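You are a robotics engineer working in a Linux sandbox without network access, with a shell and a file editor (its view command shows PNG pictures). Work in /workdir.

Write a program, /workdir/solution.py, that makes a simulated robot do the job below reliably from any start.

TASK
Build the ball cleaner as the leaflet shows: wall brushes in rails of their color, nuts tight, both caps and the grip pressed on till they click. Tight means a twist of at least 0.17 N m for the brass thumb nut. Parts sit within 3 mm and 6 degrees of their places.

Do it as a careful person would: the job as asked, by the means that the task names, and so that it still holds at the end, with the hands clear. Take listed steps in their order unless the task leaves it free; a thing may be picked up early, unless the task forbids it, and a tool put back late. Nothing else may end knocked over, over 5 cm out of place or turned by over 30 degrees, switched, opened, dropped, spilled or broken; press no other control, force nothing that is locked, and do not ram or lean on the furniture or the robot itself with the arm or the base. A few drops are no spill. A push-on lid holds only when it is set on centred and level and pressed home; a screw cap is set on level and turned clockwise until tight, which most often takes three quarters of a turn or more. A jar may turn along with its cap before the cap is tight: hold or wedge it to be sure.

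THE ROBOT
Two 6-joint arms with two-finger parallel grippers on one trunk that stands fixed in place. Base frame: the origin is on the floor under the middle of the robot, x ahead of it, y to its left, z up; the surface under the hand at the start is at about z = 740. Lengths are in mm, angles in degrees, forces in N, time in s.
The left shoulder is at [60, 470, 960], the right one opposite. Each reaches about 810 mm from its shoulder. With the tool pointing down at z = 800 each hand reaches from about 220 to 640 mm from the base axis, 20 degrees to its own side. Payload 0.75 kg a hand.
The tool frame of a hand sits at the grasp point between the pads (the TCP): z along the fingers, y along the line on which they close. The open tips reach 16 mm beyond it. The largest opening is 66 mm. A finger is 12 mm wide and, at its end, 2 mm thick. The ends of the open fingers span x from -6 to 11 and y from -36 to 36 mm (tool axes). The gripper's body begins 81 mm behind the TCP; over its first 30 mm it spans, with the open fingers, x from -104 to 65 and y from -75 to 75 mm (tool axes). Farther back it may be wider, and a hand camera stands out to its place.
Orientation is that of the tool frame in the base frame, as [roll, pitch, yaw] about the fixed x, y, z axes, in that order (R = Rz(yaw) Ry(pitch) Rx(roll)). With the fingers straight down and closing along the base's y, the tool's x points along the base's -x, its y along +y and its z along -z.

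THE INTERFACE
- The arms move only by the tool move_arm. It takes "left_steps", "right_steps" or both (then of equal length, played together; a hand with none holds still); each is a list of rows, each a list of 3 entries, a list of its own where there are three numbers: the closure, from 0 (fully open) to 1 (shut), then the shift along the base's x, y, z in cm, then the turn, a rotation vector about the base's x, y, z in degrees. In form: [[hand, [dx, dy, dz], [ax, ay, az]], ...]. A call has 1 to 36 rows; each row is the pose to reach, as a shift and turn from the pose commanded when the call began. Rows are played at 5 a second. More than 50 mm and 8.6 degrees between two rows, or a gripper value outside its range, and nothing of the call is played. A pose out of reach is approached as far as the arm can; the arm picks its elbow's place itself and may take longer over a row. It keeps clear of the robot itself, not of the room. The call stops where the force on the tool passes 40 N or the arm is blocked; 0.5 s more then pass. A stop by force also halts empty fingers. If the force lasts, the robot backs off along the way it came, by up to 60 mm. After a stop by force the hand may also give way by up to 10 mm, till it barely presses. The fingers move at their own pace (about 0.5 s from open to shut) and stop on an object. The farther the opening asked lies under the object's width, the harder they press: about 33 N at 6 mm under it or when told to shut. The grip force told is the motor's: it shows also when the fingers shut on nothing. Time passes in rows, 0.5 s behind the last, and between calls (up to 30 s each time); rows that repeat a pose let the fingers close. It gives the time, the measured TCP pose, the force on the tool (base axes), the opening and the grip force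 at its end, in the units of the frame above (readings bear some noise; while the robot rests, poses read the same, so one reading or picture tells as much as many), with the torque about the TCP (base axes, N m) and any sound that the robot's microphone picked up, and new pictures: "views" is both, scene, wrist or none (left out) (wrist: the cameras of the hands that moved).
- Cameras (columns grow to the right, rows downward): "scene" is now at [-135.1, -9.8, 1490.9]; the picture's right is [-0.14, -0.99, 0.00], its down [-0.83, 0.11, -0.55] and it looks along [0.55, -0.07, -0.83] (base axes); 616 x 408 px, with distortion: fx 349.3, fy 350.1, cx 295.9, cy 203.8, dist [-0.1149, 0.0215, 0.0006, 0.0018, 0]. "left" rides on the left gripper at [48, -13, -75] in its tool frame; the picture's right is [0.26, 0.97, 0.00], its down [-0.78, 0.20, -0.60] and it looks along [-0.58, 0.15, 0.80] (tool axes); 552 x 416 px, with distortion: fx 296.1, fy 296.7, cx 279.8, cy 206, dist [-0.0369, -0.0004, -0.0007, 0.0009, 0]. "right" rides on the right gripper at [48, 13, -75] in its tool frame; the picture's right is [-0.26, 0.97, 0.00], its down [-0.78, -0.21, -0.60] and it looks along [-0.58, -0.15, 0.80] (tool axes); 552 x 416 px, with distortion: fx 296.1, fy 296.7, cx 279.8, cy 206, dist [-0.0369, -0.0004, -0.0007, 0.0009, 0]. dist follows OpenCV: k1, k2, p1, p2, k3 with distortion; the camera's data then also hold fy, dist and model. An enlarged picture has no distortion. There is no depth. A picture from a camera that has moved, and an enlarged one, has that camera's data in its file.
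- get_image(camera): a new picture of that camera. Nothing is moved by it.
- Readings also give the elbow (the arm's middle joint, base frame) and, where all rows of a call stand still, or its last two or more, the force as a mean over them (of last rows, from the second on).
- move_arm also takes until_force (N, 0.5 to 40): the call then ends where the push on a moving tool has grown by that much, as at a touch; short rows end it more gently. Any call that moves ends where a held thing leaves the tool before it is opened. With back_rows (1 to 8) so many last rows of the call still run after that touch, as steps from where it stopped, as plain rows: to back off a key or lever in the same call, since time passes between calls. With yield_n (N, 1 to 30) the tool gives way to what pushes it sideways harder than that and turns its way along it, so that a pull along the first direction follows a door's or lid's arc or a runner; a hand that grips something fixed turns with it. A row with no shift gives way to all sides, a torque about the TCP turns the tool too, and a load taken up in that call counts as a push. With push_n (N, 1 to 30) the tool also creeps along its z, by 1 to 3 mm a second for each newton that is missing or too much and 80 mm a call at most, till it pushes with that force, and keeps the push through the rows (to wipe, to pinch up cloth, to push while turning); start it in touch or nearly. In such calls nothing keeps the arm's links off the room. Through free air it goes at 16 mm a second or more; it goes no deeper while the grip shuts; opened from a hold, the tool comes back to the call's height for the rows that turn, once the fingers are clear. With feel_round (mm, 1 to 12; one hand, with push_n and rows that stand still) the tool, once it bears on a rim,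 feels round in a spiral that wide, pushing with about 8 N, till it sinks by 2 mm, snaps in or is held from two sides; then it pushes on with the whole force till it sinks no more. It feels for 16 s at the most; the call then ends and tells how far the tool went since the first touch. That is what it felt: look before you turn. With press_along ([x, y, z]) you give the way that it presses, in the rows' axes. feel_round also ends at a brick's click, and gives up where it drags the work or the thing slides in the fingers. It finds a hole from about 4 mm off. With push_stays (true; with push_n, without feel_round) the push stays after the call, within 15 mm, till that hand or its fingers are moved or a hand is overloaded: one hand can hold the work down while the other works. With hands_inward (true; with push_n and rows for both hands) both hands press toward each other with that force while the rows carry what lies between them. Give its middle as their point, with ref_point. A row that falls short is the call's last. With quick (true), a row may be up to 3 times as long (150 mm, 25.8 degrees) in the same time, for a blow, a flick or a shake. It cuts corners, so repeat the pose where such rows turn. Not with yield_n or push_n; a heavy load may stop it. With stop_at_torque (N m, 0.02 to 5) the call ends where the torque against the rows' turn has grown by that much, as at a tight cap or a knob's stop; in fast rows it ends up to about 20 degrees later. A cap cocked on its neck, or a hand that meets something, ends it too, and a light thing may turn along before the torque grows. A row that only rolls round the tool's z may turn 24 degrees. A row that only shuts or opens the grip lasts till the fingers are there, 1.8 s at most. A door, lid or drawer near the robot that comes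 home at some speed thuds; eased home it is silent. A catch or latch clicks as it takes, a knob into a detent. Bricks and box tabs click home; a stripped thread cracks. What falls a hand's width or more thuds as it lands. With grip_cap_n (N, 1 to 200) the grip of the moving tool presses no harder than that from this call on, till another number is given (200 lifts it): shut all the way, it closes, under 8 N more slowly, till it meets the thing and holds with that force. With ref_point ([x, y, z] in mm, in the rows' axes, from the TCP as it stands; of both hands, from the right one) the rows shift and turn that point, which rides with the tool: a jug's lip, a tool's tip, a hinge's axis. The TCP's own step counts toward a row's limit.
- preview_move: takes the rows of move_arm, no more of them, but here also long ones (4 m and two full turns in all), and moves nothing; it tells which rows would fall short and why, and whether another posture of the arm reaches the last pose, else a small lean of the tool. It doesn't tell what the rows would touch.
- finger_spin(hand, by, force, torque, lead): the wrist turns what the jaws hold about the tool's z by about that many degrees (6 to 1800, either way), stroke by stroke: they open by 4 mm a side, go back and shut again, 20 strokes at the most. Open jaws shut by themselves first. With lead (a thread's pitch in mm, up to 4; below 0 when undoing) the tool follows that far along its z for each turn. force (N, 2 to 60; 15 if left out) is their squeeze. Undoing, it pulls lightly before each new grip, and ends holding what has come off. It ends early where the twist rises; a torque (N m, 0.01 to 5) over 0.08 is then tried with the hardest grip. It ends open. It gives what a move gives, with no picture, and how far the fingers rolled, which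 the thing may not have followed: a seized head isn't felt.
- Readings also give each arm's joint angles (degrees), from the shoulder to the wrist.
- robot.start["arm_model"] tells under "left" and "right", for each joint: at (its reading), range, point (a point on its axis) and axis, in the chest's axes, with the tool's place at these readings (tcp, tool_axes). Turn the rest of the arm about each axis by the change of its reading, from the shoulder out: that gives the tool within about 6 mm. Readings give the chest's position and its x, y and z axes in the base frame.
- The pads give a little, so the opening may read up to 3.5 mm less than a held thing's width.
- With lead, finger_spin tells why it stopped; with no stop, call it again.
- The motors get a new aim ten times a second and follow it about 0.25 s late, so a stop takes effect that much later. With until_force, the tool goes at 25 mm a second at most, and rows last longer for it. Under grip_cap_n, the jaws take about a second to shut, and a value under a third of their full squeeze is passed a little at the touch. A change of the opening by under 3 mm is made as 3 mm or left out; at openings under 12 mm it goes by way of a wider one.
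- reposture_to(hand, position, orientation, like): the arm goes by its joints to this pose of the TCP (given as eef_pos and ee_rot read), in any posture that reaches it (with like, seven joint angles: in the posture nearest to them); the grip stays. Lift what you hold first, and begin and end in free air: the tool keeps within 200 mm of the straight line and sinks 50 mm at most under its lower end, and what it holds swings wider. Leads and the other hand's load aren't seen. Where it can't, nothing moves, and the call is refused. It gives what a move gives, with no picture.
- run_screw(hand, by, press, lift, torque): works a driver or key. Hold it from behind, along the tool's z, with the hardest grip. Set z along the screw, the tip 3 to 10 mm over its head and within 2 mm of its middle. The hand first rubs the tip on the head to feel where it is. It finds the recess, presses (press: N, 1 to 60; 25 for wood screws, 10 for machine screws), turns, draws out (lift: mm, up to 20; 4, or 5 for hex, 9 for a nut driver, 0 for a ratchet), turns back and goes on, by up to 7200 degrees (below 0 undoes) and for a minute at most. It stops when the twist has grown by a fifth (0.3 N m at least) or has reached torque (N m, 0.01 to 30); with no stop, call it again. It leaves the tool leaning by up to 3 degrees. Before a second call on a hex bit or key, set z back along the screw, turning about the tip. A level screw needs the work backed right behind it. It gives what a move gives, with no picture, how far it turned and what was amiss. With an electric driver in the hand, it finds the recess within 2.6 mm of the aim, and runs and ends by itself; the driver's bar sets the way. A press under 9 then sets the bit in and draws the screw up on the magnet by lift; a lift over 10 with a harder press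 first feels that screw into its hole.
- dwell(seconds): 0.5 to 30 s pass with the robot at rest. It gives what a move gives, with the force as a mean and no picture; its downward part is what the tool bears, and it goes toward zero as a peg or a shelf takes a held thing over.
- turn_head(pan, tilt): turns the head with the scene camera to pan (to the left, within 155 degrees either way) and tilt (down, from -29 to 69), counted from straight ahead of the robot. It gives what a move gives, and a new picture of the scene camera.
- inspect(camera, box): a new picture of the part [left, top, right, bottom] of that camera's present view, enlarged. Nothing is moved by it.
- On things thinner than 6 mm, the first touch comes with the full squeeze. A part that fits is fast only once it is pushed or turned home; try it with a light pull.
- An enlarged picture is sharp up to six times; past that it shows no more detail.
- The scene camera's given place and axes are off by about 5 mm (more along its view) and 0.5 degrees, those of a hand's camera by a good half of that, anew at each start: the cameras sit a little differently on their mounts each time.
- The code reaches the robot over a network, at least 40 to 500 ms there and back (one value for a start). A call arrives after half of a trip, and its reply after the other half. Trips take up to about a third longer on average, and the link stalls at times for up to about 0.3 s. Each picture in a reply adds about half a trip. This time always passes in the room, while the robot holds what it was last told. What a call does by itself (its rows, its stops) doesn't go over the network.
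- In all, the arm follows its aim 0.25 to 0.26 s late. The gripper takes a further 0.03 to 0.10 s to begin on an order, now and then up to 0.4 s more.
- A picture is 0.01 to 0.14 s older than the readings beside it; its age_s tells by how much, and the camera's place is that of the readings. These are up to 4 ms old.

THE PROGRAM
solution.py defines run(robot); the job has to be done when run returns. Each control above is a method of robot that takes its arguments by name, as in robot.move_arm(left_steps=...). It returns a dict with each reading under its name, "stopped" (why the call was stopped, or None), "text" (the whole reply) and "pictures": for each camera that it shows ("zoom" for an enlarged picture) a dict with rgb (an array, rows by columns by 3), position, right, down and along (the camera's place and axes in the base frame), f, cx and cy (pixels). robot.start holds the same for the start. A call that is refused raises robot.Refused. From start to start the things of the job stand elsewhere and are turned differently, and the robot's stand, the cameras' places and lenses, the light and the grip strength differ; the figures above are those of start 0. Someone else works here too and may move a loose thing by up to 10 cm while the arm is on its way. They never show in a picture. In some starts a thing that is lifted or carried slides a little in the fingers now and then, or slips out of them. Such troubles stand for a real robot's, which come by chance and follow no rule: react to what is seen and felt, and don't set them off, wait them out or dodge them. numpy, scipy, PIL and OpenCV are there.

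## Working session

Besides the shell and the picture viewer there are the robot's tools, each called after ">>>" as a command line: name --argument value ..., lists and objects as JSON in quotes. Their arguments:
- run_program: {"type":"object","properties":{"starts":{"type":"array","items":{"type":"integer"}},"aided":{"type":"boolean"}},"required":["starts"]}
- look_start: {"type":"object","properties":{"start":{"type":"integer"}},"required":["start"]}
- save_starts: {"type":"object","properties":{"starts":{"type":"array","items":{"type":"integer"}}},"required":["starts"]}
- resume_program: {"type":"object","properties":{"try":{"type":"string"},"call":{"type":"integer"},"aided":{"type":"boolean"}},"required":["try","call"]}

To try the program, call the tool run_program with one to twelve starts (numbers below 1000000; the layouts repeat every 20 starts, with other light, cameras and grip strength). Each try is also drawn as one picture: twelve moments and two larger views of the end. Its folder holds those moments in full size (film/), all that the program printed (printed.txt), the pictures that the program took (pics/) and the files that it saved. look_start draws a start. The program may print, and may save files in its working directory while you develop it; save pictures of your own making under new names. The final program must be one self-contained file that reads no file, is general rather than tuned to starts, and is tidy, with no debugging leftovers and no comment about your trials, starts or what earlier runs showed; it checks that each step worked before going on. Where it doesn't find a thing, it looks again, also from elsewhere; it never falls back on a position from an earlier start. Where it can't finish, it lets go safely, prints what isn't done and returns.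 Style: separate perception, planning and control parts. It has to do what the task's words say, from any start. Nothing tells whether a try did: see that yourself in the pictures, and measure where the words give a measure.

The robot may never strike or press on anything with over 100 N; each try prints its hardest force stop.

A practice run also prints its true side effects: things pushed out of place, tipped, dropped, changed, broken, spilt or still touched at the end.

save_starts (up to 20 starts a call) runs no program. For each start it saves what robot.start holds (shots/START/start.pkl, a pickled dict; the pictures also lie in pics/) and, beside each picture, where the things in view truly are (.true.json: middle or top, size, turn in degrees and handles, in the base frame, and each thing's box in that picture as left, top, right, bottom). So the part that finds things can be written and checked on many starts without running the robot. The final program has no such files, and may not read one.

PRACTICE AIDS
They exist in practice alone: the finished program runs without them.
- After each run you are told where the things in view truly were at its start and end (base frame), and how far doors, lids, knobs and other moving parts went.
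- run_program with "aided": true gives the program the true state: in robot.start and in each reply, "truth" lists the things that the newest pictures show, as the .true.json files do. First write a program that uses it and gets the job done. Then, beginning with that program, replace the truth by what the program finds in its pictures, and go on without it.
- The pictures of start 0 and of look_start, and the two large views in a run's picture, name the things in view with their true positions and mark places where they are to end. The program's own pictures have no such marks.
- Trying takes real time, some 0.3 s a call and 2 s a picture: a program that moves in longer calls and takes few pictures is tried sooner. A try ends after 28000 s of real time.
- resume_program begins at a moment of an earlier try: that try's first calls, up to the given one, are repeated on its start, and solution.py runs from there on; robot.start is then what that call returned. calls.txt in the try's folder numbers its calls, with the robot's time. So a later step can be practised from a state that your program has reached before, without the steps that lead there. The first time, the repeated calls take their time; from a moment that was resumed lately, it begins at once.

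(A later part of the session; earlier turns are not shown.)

>>> run_program --starts '[8,9,10,11,12,13,14,15,16,17,18,19]' --aided true

```text
start 8: the program ran to its end; ended at 1304 s after 678 calls; force stops 0; side effects: none; picture: runs/020_start8/film.png
truly, at the start (base frame, mm): ball cleaner tub middle [530.0, 9.0, 791.0], turned -89.0 degrees; round floor brush middle [605.0, 362.0, 761.0], turned -90.0 degrees; red wall brush middle [460.0, 185.0, 779.0], turned -90.0 degrees; red wall brush middle [600.0, 185.0, 779.0], turned -90.0 degrees; blue wall brush middle [530.0, 185.0, 779.0], turned -90.0 degrees; blue wall brush middle [670.0, 185.0, 779.0], turned -90.0 degrees; paddle rotor middle [473.0, 291.0, 793.0], turned -30.0 degrees; seal ring middle [615.0, 362.0, 763.0], turned -90.0 degrees; teal bushing middle [472.0, 405.0, 758.0], turned -90.0 degrees; ball cleaner lid middle [615.0, -342.0, 769.0], turned -90.0 degrees; crank arm middle [465.0, -275.0, 767.0], turned -90.0 degrees; brass thumb nut middle [675.0, -155.0, 757.0], turned -90.0 degrees; brass thumb nut middle [610.0, -155.0, 757.0], turned -90.0 degrees; brass thumb nut middle [545.0, -155.0, 757.0], turned -90.0 degrees; green port cap middle [472.0, -168.0, 755.0], turned -90.0 degrees; black shaft cap middle [530.0, -218.0, 757.0], turned -90.0 degrees
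truly, at the end (base frame, mm): ball cleaner tub middle [301.0, -43.0, 791.0], turned -82.0 degrees; round floor brush middle [299.0, -43.0, 768.0], turned -140.0 degrees; paddle rotor middle [288.0, -44.0, 824.0], turned -83.0 degrees; seal ring middle [309.0, -42.0, 820.0], turned -82.0 degrees; ball cleaner lid middle [309.0, -42.0, 831.0], turned -82.0 degrees; crank arm middle [463.0, -276.0, 767.0], turned -90.0 degrees; brass thumb nut middle [385.0, -30.0, 837.0], turned -154.0 degrees; brass thumb nut middle [280.0, -129.0, 837.0], turned -75.0 degrees; brass thumb nut middle [257.0, 34.0, 843.0], turned -156.0 degrees; green port cap middle [471.0, -169.0, 755.0], turned -90.0 degrees; black shaft cap middle [529.0, -219.0, 757.0], turned -90.0 degrees; red crank grip middle [469.0, -391.0, 769.0], turned -90.0 degrees; cleaner lid board middle [569.0, -281.0, 752.0], turned -90.0 degrees; cleaner brush board middle [567.0, 301.0, 752.0], turned -90.0 degrees
Trouble: the nut does not get tight.
Trouble: the nut does not get tight.

start 9: the program ran to its end; ended at 1303 s after 712 calls; force stops 0; side effects: bw nut is still touched; picture: runs/020_start9/film.png
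truly, at the start (base frame, mm): ball cleaner tub middle [479.0, 21.0, 791.0], turned -90.0 degrees; round floor brush middle [605.0, 362.0, 761.0], turned -90.0 degrees; red wall brush middle [460.0, 185.0, 779.0], turned -90.0 degrees; red wall brush middle [600.0, 185.0, 779.0], turned -90.0 degrees; blue wall brush middle [530.0, 185.0, 779.0], turned -90.0 degrees; blue wall brush middle [670.0, 185.0, 779.0], turned -90.0 degrees; paddle rotor middle [473.0, 291.0, 793.0], turned -30.0 degrees; seal ring middle [615.0, 362.0, 763.0], turned -90.0 degrees; teal bushing middle [472.0, 405.0, 758.0], turned -90.0 degrees; ball cleaner lid middle [615.0, -342.0, 769.0], turned -90.0 degrees; crank arm middle [465.0, -275.0, 767.0], turned -90.0 degrees; brass thumb nut middle [675.0, -155.0, 757.0], turned -90.0 degrees; brass thumb nut middle [610.0, -155.0, 757.0], turned -90.0 degrees; brass thumb nut middle [545.0, -155.0, 757.0], turned -90.0 degrees; green port cap middle [472.0, -168.0, 755.0], turned -90.0 degrees; black shaft cap middle [530.0, -218.0, 757.0], turned -90.0 degrees
truly, at the end (base frame, mm): ball cleaner tub middle [295.0, -42.0, 791.0], turned -87.0 degrees; round floor brush middle [293.0, -42.0, 768.0], turned -145.0 degrees; blue wall brush middle [255.0, -85.0, 786.0], turned 138.0 degrees; paddle rotor middle [283.0, -42.0, 824.0], turned -88.0 degrees; seal ring middle [303.0, -42.0, 820.0], turned -87.0 degrees; ball cleaner lid middle [304.0, -41.0, 831.0], turned -87.0 degrees; crank arm middle [465.0, -275.0, 767.0], turned -90.0 degrees; brass thumb nut middle [381.0, -38.0, 837.0], turned -75.0 degrees; brass thumb nut middle [267.0, -126.0, 837.0], turned -161.0 degrees; brass thumb nut middle [259.0, 39.0, 844.0], turned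 -107.0 degrees; green port cap middle [472.0, -168.0, 755.0], turned -90.0 degrees; black shaft cap middle [530.0, -218.0, 757.0], turned -90.0 degrees; red crank grip middle [470.0, -390.0, 769.0], turned -90.0 degrees; cleaner lid board middle [570.0, -280.0, 752.0], turned -90.0 degrees; cleaner brush board middle [567.0, 301.0, 752.0], turned -90.0 degrees
Trouble: the nut does not get tight.
Trouble: the nut does not get tight.

start 10: the program ran to its end; ended at 1304 s after 706 calls; force stops 0; side effects: bw nut is still touched; picture: runs/020_start10/film.png
truly, at the start (base frame, mm): ball cleaner tub middle [543.0, 1.0, 791.0], turned -87.0 degrees; round floor brush middle [598.0, 347.0, 761.0], turned -92.0 degrees; red wall brush middle [447.0, 174.0, 779.0], turned -92.0 degrees; red wall brush middle [587.0, 170.0, 779.0], turned -92.0 degrees; blue wall brush middle [517.0, 172.0, 779.0], turned -92.0 degrees; blue wall brush middle [657.0, 168.0, 779.0], turned -92.0 degrees; paddle rotor middle [463.0, 280.0, 793.0], turned -32.0 degrees; seal ring middle [608.0, 347.0, 763.0], turned -92.0 degrees; teal bushing middle [466.0, 394.0, 758.0], turned -92.0 degrees; ball cleaner lid middle [615.0, -342.0, 769.0], turned -90.0 degrees; crank arm middle [465.0, -275.0, 767.0], turned -90.0 degrees; brass thumb nut middle [675.0, -155.0, 757.0], turned -90.0 degrees; brass thumb nut middle [610.0, -155.0, 757.0], turned -90.0 degrees; brass thumb nut middle [545.0, -155.0, 757.0], turned -90.0 degrees; green port cap middle [472.0, -168.0, 755.0], turned -90.0 degrees; black shaft cap middle [530.0, -218.0, 757.0], turned -90.0 degrees
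truly, at the end (base frame, mm): ball cleaner tub middle [287.0, -37.0, 791.0], turned -80.0 degrees; round floor brush middle [285.0, -37.0, 768.0], turned -139.0 degrees; paddle rotor middle [275.0, -39.0, 824.0], turned -80.0 degrees; seal ring middle [294.0, -36.0, 820.0], turned -80.0 degrees; teal bushing middle [464.0, 396.0, 758.0], turned -92.0 degrees; ball cleaner lid middle [295.0, -35.0, 831.0], turned -81.0 degrees; crank arm middle [463.0, -276.0, 767.0], turned -90.0 degrees; brass thumb nut middle [371.0, -22.0, 837.0], turned -132.0 degrees; brass thumb nut middle [269.0, -124.0, 837.0], turned -51.0 degrees; brass thumb nut middle [241.0, 39.0, 844.0], turned -105.0 degrees; green port cap middle [470.0, -170.0, 755.0], turned -90.0 degrees; black shaft cap middle [528.0, -219.0, 757.0], turned -90.0 degrees; red crank grip middle [468.0, -392.0, 769.0], turned -90.0 degrees; cleaner lid board middle [568.0, -281.0, 752.0], turned -90.0 degrees; cleaner brush board middle [559.0, 287.0, 752.0], turned -92.0 degrees
Trouble: the nut does not get tight.
Trouble: the nut does not get tight.

start 11: the program ran to its end; ended at 1303 s after 711 calls; force stops 0; side effects: bw nut is still touched; picture: runs/020_start11/film.png
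truly, at the start (base frame, mm): ball cleaner tub middle [531.0, -4.0, 791.0], turned -91.0 degrees; round floor brush middle [589.0, 373.0, 761.0], turned -89.0 degrees; red wall brush middle [448.0, 193.0, 779.0], turned -89.0 degrees; red wall brush middle [588.0, 196.0, 779.0], turned -89.0 degrees; blue wall brush middle [518.0, 195.0, 779.0], turned -89.0 degrees; blue wall brush middle [658.0, 198.0, 779.0], turned -89.0 degrees; paddle rotor middle [459.0, 300.0, 793.0], turned -29.0 degrees; seal ring middle [599.0, 373.0, 763.0], turned -89.0 degrees; teal bushing middle [455.0, 414.0, 758.0], turned -89.0 degrees; ball cleaner lid middle [615.0, -342.0, 769.0], turned -90.0 degrees; crank arm middle [465.0, -274.0, 767.0], turned -90.0 degrees; brass thumb nut middle [675.0, -155.0, 757.0], turned -90.0 degrees; brass thumb nut middle [610.0, -155.0, 757.0], turned -90.0 degrees; brass thumb nut middle [545.0, -155.0, 757.0], turned -90.0 degrees; green port cap middle [472.0, -168.0, 755.0], turned -90.0 degrees; black shaft cap middle [530.0, -218.0, 757.0], turned -90.0 degrees
truly, at the end (base frame, mm): ball cleaner tub middle [290.0, -45.0, 791.0], turned -89.0 degrees; round floor brush middle [287.0, -44.0, 768.0], turned -128.0 degrees; blue wall brush middle [247.0, -86.0, 786.0], turned 136.0 degrees; paddle rotor middle [277.0, -45.0, 824.0], turned -89.0 degrees; seal ring middle [298.0, -46.0, 820.0], turned -89.0 degrees; teal bushing middle [452.0, 415.0, 758.0], turned -89.0 degrees; ball cleaner lid middle [298.0, -45.0, 831.0], turned -89.0 degrees; crank arm middle [463.0, -282.0, 767.0], turned -89.0 degrees; brass thumb nut middle [375.0, -44.0, 837.0], turned -68.0 degrees; brass thumb nut middle [258.0, -128.0, 837.0], turned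 -128.0 degrees; brass thumb nut middle [256.0, 37.0, 843.0], turned 69.0 degrees; green port cap middle [467.0, -176.0, 755.0], turned -89.0 degrees; black shaft cap middle [527.0, -224.0, 757.0], turned -89.0 degrees; red crank grip middle [470.0, -398.0, 769.0], turned -89.0 degrees; cleaner lid board middle [568.0, -285.0, 752.0], turned -89.0 degrees; cleaner brush board middle [552.0, 312.0, 752.0], turned -89.0 degrees
Trouble: the nut does not get tight.
Trouble: the nut does not get tight.

start 12: the program ran to its end; ended at 1303 s after 688 calls; force stops 0; side effects: none; picture: runs/020_start12/film.png
truly, at the start (base frame, mm): ball cleaner tub middle [482.0, 1.0, 791.0], turned -85.0 degrees; round floor brush middle [595.0, 355.0, 761.0], turned -89.0 degrees; red wall brush middle [454.0, 174.0, 779.0], turned -89.0 degrees; red wall brush middle [594.0, 178.0, 779.0], turned -89.0 degrees; blue wall brush middle [524.0, 176.0, 779.0], turned -89.0 degrees; blue wall brush middle [664.0, 179.0, 779.0], turned -89.0 degrees; paddle rotor middle [464.0, 281.0, 793.0], turned -29.0 degrees; seal ring middle [605.0, 355.0, 763.0], turned -89.0 degrees; teal bushing middle [461.0, 394.0, 758.0], turned -89.0 degrees; ball cleaner lid middle [615.0, -342.0, 769.0], turned -90.0 degrees; crank arm middle [465.0, -275.0, 767.0], turned -90.0 degrees; brass thumb nut middle [675.0, -155.0, 757.0], turned -90.0 degrees; brass thumb nut middle [610.0, -155.0, 757.0], turned -90.0 degrees; brass thumb nut middle [545.0, -155.0, 757.0], turned -90.0 degrees; green port cap middle [472.0, -168.0, 755.0], turned -90.0 degrees; black shaft cap middle [530.0, -218.0, 757.0], turned -90.0 degrees
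truly, at the end (base frame, mm): ball cleaner tub middle [295.0, -34.0, 791.0], turned -83.0 degrees; round floor brush middle [293.0, -35.0, 768.0], turned -142.0 degrees; paddle rotor middle [283.0, -36.0, 824.0], turned -84.0 degrees; seal ring middle [304.0, -33.0, 820.0], turned -83.0 degrees; teal bushing middle [457.0, 396.0, 758.0], turned -89.0 degrees; ball cleaner lid middle [303.0, -33.0, 831.0], turned -84.0 degrees; crank arm middle [463.0, -276.0, 767.0], turned -90.0 degrees; brass thumb nut middle [381.0, -24.0, 837.0], turned -158.0 degrees; brass thumb nut middle [273.0, -120.0, 837.0], turned -136.0 degrees; brass thumb nut middle [253.0, 44.0, 843.0], turned -66.0 degrees; green port cap middle [470.0, -169.0, 755.0], turned -90.0 degrees; black shaft cap middle [528.0, -219.0, 757.0], turned -90.0 degrees; red crank grip middle [468.0, -391.0, 769.0], turned -90.0 degrees; cleaner lid board middle [568.0, -281.0, 752.0], turned -90.0 degrees; cleaner brush board middle [558.0, 294.0, 752.0], turned -89.0 degrees
Trouble: the nut does not get tight.
Trouble: the nut does not get tight.

start 13: the program ran to its end; ended at 1303 s after 716 calls; force stops 0; side effects: none; picture: runs/020_start13/film.png
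truly, at the start (base frame, mm): ball cleaner tub middle [507.0, 3.0, 791.0], turned -86.0 degrees; round floor brush middle [591.0, 359.0, 761.0], turned -88.0 degrees; red wall brush middle [451.0, 178.0, 779.0], turned -88.0 degrees; red wall brush middle [591.0, 182.0, 779.0], turned -88.0 degrees; blue wall brush middle [521.0, 180.0, 779.0], turned -88.0 degrees; blue wall brush middle [661.0, 184.0, 779.0], turned -88.0 degrees; paddle rotor middle [461.0, 285.0, 793.0], turned -28.0 degrees; seal ring middle [601.0, 359.0, 763.0], turned -88.0 degrees; teal bushing middle [456.0, 398.0, 758.0], turned -88.0 degrees; ball cleaner lid middle [615.0, -342.0, 769.0], turned -90.0 degrees; crank arm middle [465.0, -275.0, 767.0], turned -90.0 degrees; brass thumb nut middle [675.0, -155.0, 757.0], turned -90.0 degrees; brass thumb nut middle [610.0, -155.0, 757.0], turned -90.0 degrees; brass thumb nut middle [545.0, -155.0, 757.0], turned -90.0 degrees; green port cap middle [472.0, -168.0, 755.0], turned -90.0 degrees; black shaft cap middle [530.0, -218.0, 757.0], turned -90.0 degrees
truly, at the end (base frame, mm): ball cleaner tub middle [292.0, -37.0, 791.0], turned -89.0 degrees; round floor brush middle [290.0, -37.0, 768.0], turned -128.0 degrees; blue wall brush middle [249.0, -78.0, 786.0], turned 136.0 degrees; paddle rotor middle [279.0, -37.0, 824.0], turned -90.0 degrees; seal ring middle [299.0, -36.0, 820.0], turned -89.0 degrees; teal bushing middle [455.0, 399.0, 758.0], turned -88.0 degrees; ball cleaner lid middle [300.0, -36.0, 831.0], turned -89.0 degrees; crank arm middle [462.0, -277.0, 767.0], turned -90.0 degrees; brass thumb nut middle [377.0, -36.0, 837.0], turned -55.0 degrees; brass thumb nut middle [260.0, -120.0, 837.0], turned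 -57.0 degrees; brass thumb nut middle [258.0, 46.0, 843.0], turned 164.0 degrees; green port cap middle [469.0, -170.0, 755.0], turned -90.0 degrees; black shaft cap middle [527.0, -220.0, 757.0], turned -90.0 degrees; red crank grip middle [468.0, -392.0, 769.0], turned -90.0 degrees; cleaner brush board middle [555.0, 297.0, 752.0], turned -88.0 degrees; cleaner lid board middle [567.0, -281.0, 752.0], turned -89.0 degrees
Trouble: the nut does not get tight.
Trouble: the nut does not get tight.
Trouble: the nut does not get tight.

start 14: the program ran to its end; ended at 1301 s after 759 calls; force stops 0; side effects: none; picture: runs/020_start14/film.png
truly, at the start (base frame, mm): ball cleaner tub middle [529.0, 18.0, 791.0], turned -94.0 degrees; round floor brush middle [600.0, 374.0, 761.0], turned -90.0 degrees; red wall brush middle [455.0, 197.0, 779.0], turned -90.0 degrees; red wall brush middle [595.0, 197.0, 779.0], turned -90.0 degrees; blue wall brush middle [525.0, 197.0, 779.0], turned -90.0 degrees; blue wall brush middle [665.0, 196.0, 779.0], turned -90.0 degrees; paddle rotor middle [468.0, 303.0, 793.0], turned -30.0 degrees; seal ring middle [611.0, 373.0, 763.0], turned -90.0 degrees; teal bushing middle [468.0, 417.0, 758.0], turned -90.0 degrees; ball cleaner lid middle [615.0, -342.0, 769.0], turned -90.0 degrees; crank arm middle [465.0, -274.0, 767.0], turned -90.0 degrees; brass thumb nut middle [675.0, -155.0, 757.0], turned -90.0 degrees; brass thumb nut middle [610.0, -155.0, 757.0], turned -90.0 degrees; brass thumb nut middle [545.0, -155.0, 757.0], turned -90.0 degrees; green port cap middle [472.0, -168.0, 755.0], turned -90.0 degrees; black shaft cap middle [530.0, -218.0, 757.0], turned -90.0 degrees
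truly, at the end (base frame, mm): ball cleaner tub middle [286.0, -27.0, 791.0], turned -82.0 degrees; round floor brush middle [283.0, -28.0, 768.0], turned -162.0 degrees; blue wall brush middle [248.0, -74.0, 786.0], turned 143.0 degrees; paddle rotor middle [273.0, -29.0, 824.0], turned -82.0 degrees; seal ring middle [294.0, -27.0, 820.0], turned -82.0 degrees; ball cleaner lid middle [294.0, -26.0, 831.0], turned -82.0 degrees; crank arm middle [462.0, -275.0, 767.0], turned -90.0 degrees; brass thumb nut middle [370.0, -16.0, 837.0], turned -140.0 degrees; brass thumb nut middle [265.0, -114.0, 837.0], turned -57.0 degrees; brass thumb nut middle [243.0, 50.0, 843.0], turned 165.0 degrees; green port cap middle [470.0, -169.0, 755.0], turned -90.0 degrees; black shaft cap middle [528.0, -219.0, 757.0], turned -90.0 degrees; red crank grip middle [467.0, -391.0, 769.0], turned -90.0 degrees; cleaner lid board middle [567.0, -281.0, 752.0], turned -90.0 degrees; cleaner brush board middle [563.0, 311.0, 752.0], turned -90.0 degrees
Trouble: the seal ring slipped out of the fingers.
Trouble: the nut does not go in.
Trouble: the nut does not get tight.
Trouble: the nut does not get tight.

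start 15: the program ran to its end; ended at 1301 s after 727 calls; force stops 0; side effects: bw nut is still touched; picture: runs/020_start15/film.png
truly, at the start (base frame, mm): ball cleaner tub middle [488.0, 14.0, 791.0], turned -90.0 degrees; round floor brush middle [597.0, 375.0, 761.0], turned -89.0 degrees; red wall brush middle [455.0, 196.0, 779.0], turned -89.0 degrees; red wall brush middle [595.0, 198.0, 779.0], turned -89.0 degrees; blue wall brush middle [525.0, 197.0, 779.0], turned -89.0 degrees; blue wall brush middle [665.0, 198.0, 779.0], turned -89.0 degrees; paddle rotor middle [466.0, 302.0, 793.0], turned -29.0 degrees; seal ring middle [608.0, 375.0, 763.0], turned -89.0 degrees; teal bushing middle [464.0, 416.0, 758.0], turned -89.0 degrees; ball cleaner lid middle [615.0, -342.0, 769.0], turned -90.0 degrees; crank arm middle [465.0, -275.0, 767.0], turned -90.0 degrees; brass thumb nut middle [675.0, -155.0, 757.0], turned -90.0 degrees; brass thumb nut middle [610.0, -155.0, 757.0], turned -90.0 degrees; brass thumb nut middle [545.0, -155.0, 757.0], turned -90.0 degrees; green port cap middle [472.0, -168.0, 755.0], turned -90.0 degrees; black shaft cap middle [530.0, -218.0, 757.0], turned -90.0 degrees
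truly, at the end (base frame, mm): ball cleaner tub middle [300.0, -39.0, 791.0], turned -82.0 degrees; round floor brush middle [298.0, -40.0, 768.0], turned -140.0 degrees; paddle rotor middle [288.0, -41.0, 824.0], turned -83.0 degrees; seal ring middle [308.0, -38.0, 820.0], turned -82.0 degrees; ball cleaner lid middle [308.0, -38.0, 831.0], turned -83.0 degrees; crank arm middle [464.0, -275.0, 767.0], turned -90.0 degrees; brass thumb nut middle [385.0, -28.0, 837.0], turned -20.0 degrees; brass thumb nut middle [279.0, -125.0, 837.0], turned -169.0 degrees; brass thumb nut middle [257.0, 39.0, 844.0], turned 164.0 degrees; green port cap middle [471.0, -168.0, 755.0], turned -90.0 degrees; black shaft cap middle [529.0, -218.0, 757.0], turned -90.0 degrees; red crank grip middle [469.0, -390.0, 769.0], turned -90.0 degrees; cleaner lid board middle [569.0, -280.0, 752.0], turned -90.0 degrees; cleaner brush board middle [561.0, 313.0, 752.0], turned -90.0 degrees
Trouble: the nut does not get tight.
Trouble: the nut does not get tight.

start 16: the program ran to its end; ended at 1301 s after 667 calls; force stops 0; side effects: bw nut is still touched; picture: runs/020_start16/film.png
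truly, at the start (base frame, mm): ball cleaner tub middle [501.0, 27.0, 791.0], turned -89.0 degrees; round floor brush middle [599.0, 362.0, 761.0], turned -89.0 degrees; red wall brush middle [456.0, 184.0, 779.0], turned -89.0 degrees; red wall brush middle [596.0, 185.0, 779.0], turned -89.0 degrees; blue wall brush middle [526.0, 185.0, 779.0], turned -89.0 degrees; blue wall brush middle [666.0, 186.0, 779.0], turned -89.0 degrees; paddle rotor middle [468.0, 290.0, 793.0], turned -29.0 degrees; seal ring middle [610.0, 362.0, 763.0], turned -89.0 degrees; teal bushing middle [466.0, 404.0, 758.0], turned -89.0 degrees; ball cleaner lid middle [615.0, -342.0, 769.0], turned -90.0 degrees; crank arm middle [465.0, -274.0, 767.0], turned -90.0 degrees; brass thumb nut middle [675.0, -155.0, 757.0], turned -90.0 degrees; brass thumb nut middle [610.0, -155.0, 757.0], turned -90.0 degrees; brass thumb nut middle [545.0, -155.0, 757.0], turned -90.0 degrees; green port cap middle [472.0, -168.0, 755.0], turned -90.0 degrees; black shaft cap middle [530.0, -218.0, 757.0], turned -90.0 degrees
truly, at the end (base frame, mm): ball cleaner tub middle [294.0, -40.0, 791.0], turned -83.0 degrees; round floor brush middle [291.0, -40.0, 768.0], turned -142.0 degrees; blue wall brush middle [256.0, -86.0, 786.0], turned 142.0 degrees; paddle rotor middle [282.0, -42.0, 824.0], turned -84.0 degrees; seal ring middle [303.0, -40.0, 820.0], turned -83.0 degrees; ball cleaner lid middle [302.0, -38.0, 831.0], turned -83.0 degrees; crank arm middle [462.0, -276.0, 767.0], turned -90.0 degrees; brass thumb nut middle [379.0, -30.0, 837.0], turned -157.0 degrees; brass thumb nut middle [272.0, -126.0, 837.0], turned -138.0 degrees; brass thumb nut middle [252.0, 38.0, 844.0],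 turned -16.0 degrees; green port cap middle [469.0, -170.0, 755.0], turned -90.0 degrees; black shaft cap middle [527.0, -220.0, 757.0], turned -90.0 degrees; red crank grip middle [468.0, -392.0, 769.0], turned -90.0 degrees; cleaner lid board middle [567.0, -281.0, 752.0], turned -90.0 degrees; cleaner brush board middle [563.0, 300.0, 752.0], turned -90.0 degrees
Trouble: the nut does not get tight.
Trouble: the nut does not get tight.

start 17: the program ran to its end; ended at 1301 s after 673 calls; force stops 0; side effects: none; picture: runs/020_start17/film.png
truly, at the start (base frame, mm): ball cleaner tub middle [509.0, 8.0, 791.0], turned -85.0 degrees; round floor brush middle [601.0, 361.0, 761.0], turned -90.0 degrees; red wall brush middle [457.0, 183.0, 779.0], turned -90.0 degrees; red wall brush middle [597.0, 184.0, 779.0], turned -90.0 degrees; blue wall brush middle [527.0, 183.0, 779.0], turned -90.0 degrees; blue wall brush middle [667.0, 184.0, 779.0], turned -90.0 degrees; paddle rotor middle [470.0, 290.0, 793.0], turned -30.0 degrees; seal ring middle [612.0, 360.0, 763.0], turned -90.0 degrees; teal bushing middle [468.0, 403.0, 758.0], turned -90.0 degrees; ball cleaner lid middle [615.0, -342.0, 769.0], turned -90.0 degrees; crank arm middle [465.0, -275.0, 767.0], turned -90.0 degrees; brass thumb nut middle [675.0, -155.0, 757.0], turned -90.0 degrees; brass thumb nut middle [610.0, -155.0, 757.0], turned -90.0 degrees; brass thumb nut middle [545.0, -155.0, 757.0], turned -90.0 degrees; green port cap middle [472.0, -168.0, 755.0], turned -90.0 degrees; black shaft cap middle [530.0, -218.0, 757.0], turned -90.0 degrees
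truly, at the end (base frame, mm): ball cleaner tub middle [294.0, -41.0, 791.0], turned -83.0 degrees; round floor brush middle [292.0, -41.0, 768.0], turned -142.0 degrees; paddle rotor middle [282.0, -43.0, 824.0], turned -83.0 degrees; seal ring middle [303.0, -40.0, 820.0], turned -83.0 degrees; teal bushing middle [468.0, 404.0, 758.0], turned -90.0 degrees; ball cleaner lid middle [303.0, -40.0, 831.0], turned -84.0 degrees; crank arm middle [464.0, -275.0, 767.0], turned -90.0 degrees; brass thumb nut middle [379.0, -31.0, 837.0], turned -151.0 degrees; brass thumb nut middle [272.0, -127.0, 837.0], turned -132.0 degrees; brass thumb nut middle [253.0, 37.0, 843.0], turned -107.0 degrees; green port cap middle [471.0, -168.0, 755.0], turned -90.0 degrees; black shaft cap middle [529.0, -218.0, 757.0], turned -90.0 degrees; red crank grip middle [469.0, -390.0, 769.0], turned -90.0 degrees; cleaner lid board middle [569.0, -280.0, 752.0], turned -90.0 degrees; cleaner brush board middle [566.0, 299.0, 752.0], turned -90.0 degrees
Trouble: the nut does not get tight.
Trouble: the nut does not get tight.

start 18: the program ran to its end; ended at 1306 s after 614 calls; force stops 0; side effects: bw nut is still touched; picture: runs/020_start18/film.png
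truly, at the start (base frame, mm): ball cleaner tub middle [539.0, -2.0, 791.0], turned -94.0 degrees; round floor brush middle [599.0, 341.0, 761.0], turned -91.0 degrees; red wall brush middle [452.0, 167.0, 779.0], turned -91.0 degrees; red wall brush middle [592.0, 165.0, 779.0], turned -91.0 degrees; blue wall brush middle [522.0, 166.0, 779.0], turned -91.0 degrees; blue wall brush middle [662.0, 163.0, 779.0], turned -91.0 degrees; paddle rotor middle [466.0, 273.0, 793.0], turned -31.0 degrees; seal ring middle [609.0, 341.0, 763.0], turned -91.0 degrees; teal bushing middle [467.0, 386.0, 758.0], turned -91.0 degrees; ball cleaner lid middle [615.0, -342.0, 769.0], turned -90.0 degrees; crank arm middle [465.0, -274.0, 767.0], turned -90.0 degrees; brass thumb nut middle [675.0, -155.0, 757.0], turned -90.0 degrees; brass thumb nut middle [610.0, -155.0, 757.0], turned -90.0 degrees; brass thumb nut middle [545.0, -155.0, 757.0], turned -90.0 degrees; green port cap middle [472.0, -168.0, 755.0], turned -90.0 degrees; black shaft cap middle [530.0, -218.0, 757.0], turned -90.0 degrees
truly, at the end (base frame, mm): ball cleaner tub middle [291.0, -42.0, 791.0], turned -88.0 degrees; round floor brush middle [289.0, -42.0, 768.0], turned -127.0 degrees; blue wall brush middle [250.0, -85.0, 786.0], turned 137.0 degrees; paddle rotor middle [278.0, -43.0, 824.0], turned -89.0 degrees; seal ring middle [299.0, -41.0, 820.0], turned -88.0 degrees; ball cleaner lid middle [299.0, -43.0, 831.0], turned -88.0 degrees; crank arm middle [460.0, -288.0, 767.0], turned -88.0 degrees; brass thumb nut middle [377.0, -39.0, 837.0], turned -61.0 degrees; brass thumb nut middle [262.0, -126.0, 837.0], turned -42.0 degrees; brass thumb nut middle [255.0, 39.0, 844.0], turned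 -104.0 degrees; green port cap middle [464.0, -181.0, 755.0], turned -88.0 degrees; black shaft cap middle [523.0, -229.0, 757.0], turned -88.0 degrees; red crank grip middle [469.0, -403.0, 769.0], turned -88.0 degrees; cleaner brush board middle [561.0, 280.0, 752.0], turned -91.0 degrees; cleaner lid board middle [565.0, -289.0, 752.0], turned -88.0 degrees
Trouble: the nut does not get tight.

start 19: the program ran to its end; ended at 1302 s after 692 calls; force stops 0; side effects: bw nut is still touched; picture: runs/020_start19/film.png
truly, at the start (base frame, mm): ball cleaner tub middle [535.0, 7.0, 791.0], turned -81.0 degrees; round floor brush middle [605.0, 362.0, 761.0], turned -90.0 degrees; red wall brush middle [460.0, 185.0, 779.0], turned -90.0 degrees; red wall brush middle [600.0, 185.0, 779.0], turned -90.0 degrees; blue wall brush middle [530.0, 185.0, 779.0], turned -90.0 degrees; blue wall brush middle [670.0, 185.0, 779.0], turned -90.0 degrees; paddle rotor middle [473.0, 291.0, 793.0], turned -30.0 degrees; seal ring middle [615.0, 362.0, 763.0], turned -90.0 degrees; teal bushing middle [472.0, 405.0, 758.0], turned -90.0 degrees; ball cleaner lid middle [615.0, -342.0, 769.0], turned -90.0 degrees; crank arm middle [465.0, -275.0, 767.0], turned -90.0 degrees; brass thumb nut middle [675.0, -155.0, 757.0], turned -90.0 degrees; brass thumb nut middle [610.0, -155.0, 757.0], turned -90.0 degrees; brass thumb nut middle [545.0, -155.0, 757.0], turned -90.0 degrees; green port cap middle [472.0, -168.0, 755.0], turned -90.0 degrees; black shaft cap middle [530.0, -218.0, 757.0], turned -90.0 degrees
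truly, at the end (base frame, mm): ball cleaner tub middle [299.0, -41.0, 791.0], turned -82.0 degrees; round floor brush middle [297.0, -41.0, 768.0], turned -141.0 degrees; paddle rotor middle [287.0, -42.0, 824.0], turned -82.0 degrees; seal ring middle [306.0, -39.0, 820.0], turned -82.0 degrees; ball cleaner lid middle [306.0, -40.0, 831.0], turned -82.0 degrees; crank arm middle [464.0, -275.0, 767.0], turned -90.0 degrees; brass thumb nut middle [384.0, -28.0, 837.0], turned -155.0 degrees; brass thumb nut middle [279.0, -127.0, 837.0], turned -61.0 degrees; brass thumb nut middle [255.0, 36.0, 844.0], turned 70.0 degrees; green port cap middle [472.0, -168.0, 755.0], turned -90.0 degrees; black shaft cap middle [530.0, -218.0, 757.0], turned -90.0 degrees; red crank grip middle [470.0, -390.0, 769.0], turned -90.0 degrees; cleaner lid board middle [569.0, -280.0, 752.0], turned -90.0 degrees; cleaner brush board middle [568.0, 300.0, 752.0], turned -90.0 degrees
Trouble: the nut does not go in.
Trouble: the nut does not get tight.
Trouble: the nut does not get tight.
```

```bash
cd /workdir; grep -n -E "####|WRENCHED|SCREWED|TRUTH nut|TRUTH lid|RELEASED nut|APPROACH nut|MISHAP|>>" runs/020_start9/say.txt | cut -c1-190 | sed -n '1,80p'
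```

```text
79:[39 82.1] ######## STEP floor brush
117:[64 115.9] ######## STEP red wall brush
151:[87 148.6] ######## STEP blue wall brush
185:[109 181.5] ######## STEP red wall brush
219:[130 208.7] ######## STEP blue wall brush
252:[150 233.2] ######## STEP rotor
284:[170 258.7] ######## STEP seal ring
327:[197 293.2] ######## STEP lid
381:[229 330.4]    TRUTH lid [ 0.1  0.6 82.5] -1.0 {'tilt': 0, 'foot_top_z': [823.0, 840.0]}
382:[229 330.4] ######## STEP nut
383:[229 330.4] ===== APPROACH nut right [ 0.  0. 11.] yaw -140 lean 34 tilt 34 w 25 at [ 672. -154.  749.]
423:[256 364.2]   RELEASED nut [-0.2 -0.3  6.8 -0.7  0.8  0. ]
424:[256 364.2]    TRUTH nut [88.1  0.5 94.5] 62.0 {'tilt': 0, 'foot_top_z': [835.0, 852.0]}
425:[256 364.2] ===== APPROACH nut right [ 3. -0. 12.] yaw 180 lean 0 tilt 1 w 25 at [375. -33. 836.]
479:[300 470.1]    >> move_arm stopped in row 9 (right hand): the held thing left the tool; the commanded pose is now the measured one || stopped in row 9 (right hand): the held thing left t
485:[303 473.0] ===== APPROACH nut right [ 3. -0. 12.] yaw 180 lean 0 tilt 1 w 25 at [377. -31. 829.]
499:[314 487.2]   WRENCHED 0.37
500:[314 487.2]    TRUTH nut [87.3 -0.4 88.5] 11.0 {'tilt': 0, 'foot_top_z': [829.0, 846.0]}
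505:[317 490.2]   SCREWED [-0.   0.3  0.1]
507:[317 490.2]    TRUTH lid [ 0.1  0.3 82.5] 0.0 {'tilt': 0, 'foot_top_z': [823.0, 840.0]}
508:[317 490.2]    TRUTH nut [87.3 -0.4 88.5] 11.0 {'tilt': 0, 'foot_top_z': [829.0, 846.0]}
509:[317 490.2] ######## STEP nut
510:[317 490.2] ===== APPROACH nut right [ 0.  0. 11.] yaw -140 lean 18 tilt 18 w 25 at [ 610. -152.  749.]
540:[338 516.3]   RELEASED nut [-0.2  0.1  6.1 -0.5 -1.4  0. ]
541:[338 516.3]    TRUTH nut [87.3 -0.4 88.5] 11.0 {'tilt': 0, 'foot_top_z': [829.0, 846.0]}
542:[338 516.3]    TRUTH nut [-31.3 -82.4  94.5] -20.0 {'tilt': 0, 'foot_top_z': [835.0, 852.0]}
543:[338 516.3] ===== APPROACH nut right [ 1.  3. 12.] yaw -100 lean 0 tilt 2 w 25 at [ 267. -124.  835.]
561:[352 540.6]    >> move_arm stopped in row 5 (right hand): the torque grew by the amount asked; the commanded pose is now the measured one || stopped in row 5 (right hand): the torque gre
567:[355 543.6] ===== APPROACH nut right [ 1.  3. 12.] yaw -100 lean 0 tilt 1 w 25 at [ 267. -123.  834.]
582:[367 561.6]   WRENCHED 0.17
583:[367 561.6]    TRUTH nut [87.3 -0.4 88.5] 11.0 {'tilt': 0, 'foot_top_z': [829.0, 846.0]}
584:[367 561.6]    TRUTH nut [-31.3 -82.4  93.5] -30.0 {'tilt': 0, 'foot_top_z': [834.0, 851.0]}
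623:[398 634.0] ===== APPROACH nut right [ 1.  3. 12.] yaw -100 lean 0 tilt 1 w 25 at [ 266. -124.  829.]
636:[408 650.2]   WRENCHED 0.22
637:[408 650.2]    TRUTH nut [88.2 -0.  88.5] 11.0 {'tilt': 0, 'foot_top_z': [829.0, 846.0]}
638:[408 650.2]    TRUTH nut [-29.8 -82.   88.5] -69.0 {'tilt': 0, 'foot_top_z': [829.0, 846.0]}
643:[412 657.0]    >> move_arm stopped in row 8 (right hand): the torque grew by the amount asked; the commanded pose is now the measured one || stopped in row 8 (right hand): the torque gre
649:[415 659.9] ===== APPROACH nut right [ 1.  3. 12.] yaw -100 lean 0 tilt 1 w 25 at [ 265. -126.  828.]
662:[425 674.1]   WRENCHED 0.24
663:[425 674.1]    TRUTH nut [88.2 -0.  88.5] 11.0 {'tilt': 0, 'foot_top_z': [829.0, 846.0]}
664:[425 674.1]    TRUTH nut [-30.8 -81.9  88.5] -75.0 {'tilt': 0, 'foot_top_z': [829.0, 846.0]}
670:[430 682.8]    >> move_arm stopped in row 9 (right hand): the held thing left the tool; the commanded pose is now the measured one || stopped in row 9 (right hand): the held thing left t
676:[433 685.6] ===== APPROACH nut right [ 1.  3. 12.] yaw -100 lean 0 tilt 1 w 25 at [ 264. -127.  828.]
689:[443 699.1]   WRENCHED 0.3
690:[443 699.1]    TRUTH nut [87.1  0.5 88.5] 12.0 {'tilt': 0, 'foot_top_z': [829.0, 846.0]}
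691:[443 699.1]    TRUTH nut [-30.4 -82.4  88.5] -74.0 {'tilt': 0, 'foot_top_z': [829.0, 846.0]}
696:[446 702.4]   SCREWED [-0.4 -0.8 -1.6]
698:[446 702.4]    TRUTH lid [ 0.   0.6 82.5] 0.0 {'tilt': 0, 'foot_top_z': [823.0, 840.0]}
699:[446 702.4]    TRUTH nut [87.1  0.5 88.5] 12.0 {'tilt': 0, 'foot_top_z': [829.0, 846.0]}
700:[446 702.4]    TRUTH nut [-30.4 -82.4  88.5] -74.0 {'tilt': 0, 'foot_top_z': [829.0, 846.0]}
701:[446 702.4] ######## STEP nut
702:[446 702.4] ===== APPROACH nut right [ 0.  0. 11.] yaw -40 lean 0 tilt 0 w 25 at [ 544. -152.  749.]
736:[469 731.6]   RELEASED nut [ 0.  -0.4  3.8  1.6  1.1  0. ]
737:[469 731.6]    TRUTH nut [87.1  0.5 88.5] 12.0 {'tilt': 0, 'foot_top_z': [829.0, 846.0]}
738:[469 731.6]    TRUTH nut [-30.4 -82.4  88.5] -74.0 {'tilt': 0, 'foot_top_z': [829.0, 846.0]}
739:[469 731.6]    TRUTH nut [-30.7  82.8  94.5] -80.0 {'tilt': 0, 'foot_top_z': [835.0, 852.0]}
740:[469 731.6] ===== APPROACH nut left [ 3.  1. 12.] yaw -160 lean 0 tilt 2 w 25 at [254.  39. 832.]
753:[479 755.8]    >> move_arm stopped in row 21 (left hand): the held thing left the tool; the commanded pose is now the measured one || stopped in row 21 (left hand): the held thing left t
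759:[482 758.8] ===== APPROACH nut left [ 3.  1. 12.] yaw -160 lean 0 tilt 2 w 25 at [253.  39. 833.]
774:[494 776.5]   WRENCHED -0.05
775:[494 776.5]    TRUTH nut [88.1  0.5 88.5] 12.0 {'tilt': 0, 'foot_top_z': [829.0, 846.0]}
776:[494 776.5]    TRUTH nut [-29.4 -82.5  88.5] -74.0 {'tilt': 0, 'foot_top_z': [829.0, 846.0]}
777:[494 776.5]    TRUTH nut [-30.7  82.8  94.5] 26.0 {'tilt': 0, 'foot_top_z': [835.0, 852.0]}
854:[556 933.4] MISHAP the nut does not get tight
855:[556 933.4]   SCREWED [ 0.9 -1.7  7.4]
857:[556 933.4]    TRUTH lid [ 0.   0.6 82.5] 0.0 {'tilt': 0, 'foot_top_z': [823.0, 840.0]}
858:[556 933.4]    TRUTH nut [88.1 -0.5 88.5] 12.0 {'tilt': 0, 'foot_top_z': [829.0, 846.0]}
859:[556 933.4]    TRUTH nut [-29.4 -83.5  88.5] -74.0 {'tilt': 0, 'foot_top_z': [829.0, 846.0]}
860:[556 933.4]    TRUTH nut [-30.8  81.8  94.5] 160.0 {'tilt': 0, 'foot_top_z': [835.0, 852.0]}
871:[561 939.7] ===== APPROACH nut left [ 3.  1. 12.] yaw -160 lean 0 tilt 1 w 25 at [255.  37. 836.]
964:[636 1120.7] MISHAP the nut does not get tight
965:[636 1120.7]   SCREWED [ 0.3 -1.3  7.4]
967:[636 1120.7]    TRUTH lid [ 1.   0.5 82.5] 0.0 {'tilt': 0, 'foot_top_z': [823.0, 840.0]}
968:[636 1120.7]    TRUTH nut [88.1 -0.5 88.5] 12.0 {'tilt': 0, 'foot_top_z': [829.0, 846.0]}
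969:[636 1120.7]    TRUTH nut [-30.4 -82.4  88.5] -74.0 {'tilt': 0, 'foot_top_z': [829.0, 846.0]}
970:[636 1120.7]    TRUTH nut [-29.7  82.8  94.5] -109.0 {'tilt': 0, 'foot_top_z': [835.0, 852.0]}
981:[641 1127.0] ===== APPROACH nut left [ 3.  1. 12.] yaw -160 lean 0 tilt 0 w 25 at [255.  38. 835.]
1069:[712 1303.0]   SCREWED [ 1.5 -2.8  2.5]
1071:[712 1303.0]    TRUTH lid [ 1.   0.5 82.5] 0.0 {'tilt': 0, 'foot_top_z': [823.0, 840.0]}
1072:[712 1303.0]    TRUTH nut [88.1 -0.5 88.5] 12.0 {'tilt': 0, 'foot_top_z': [829.0, 846.0]}
```

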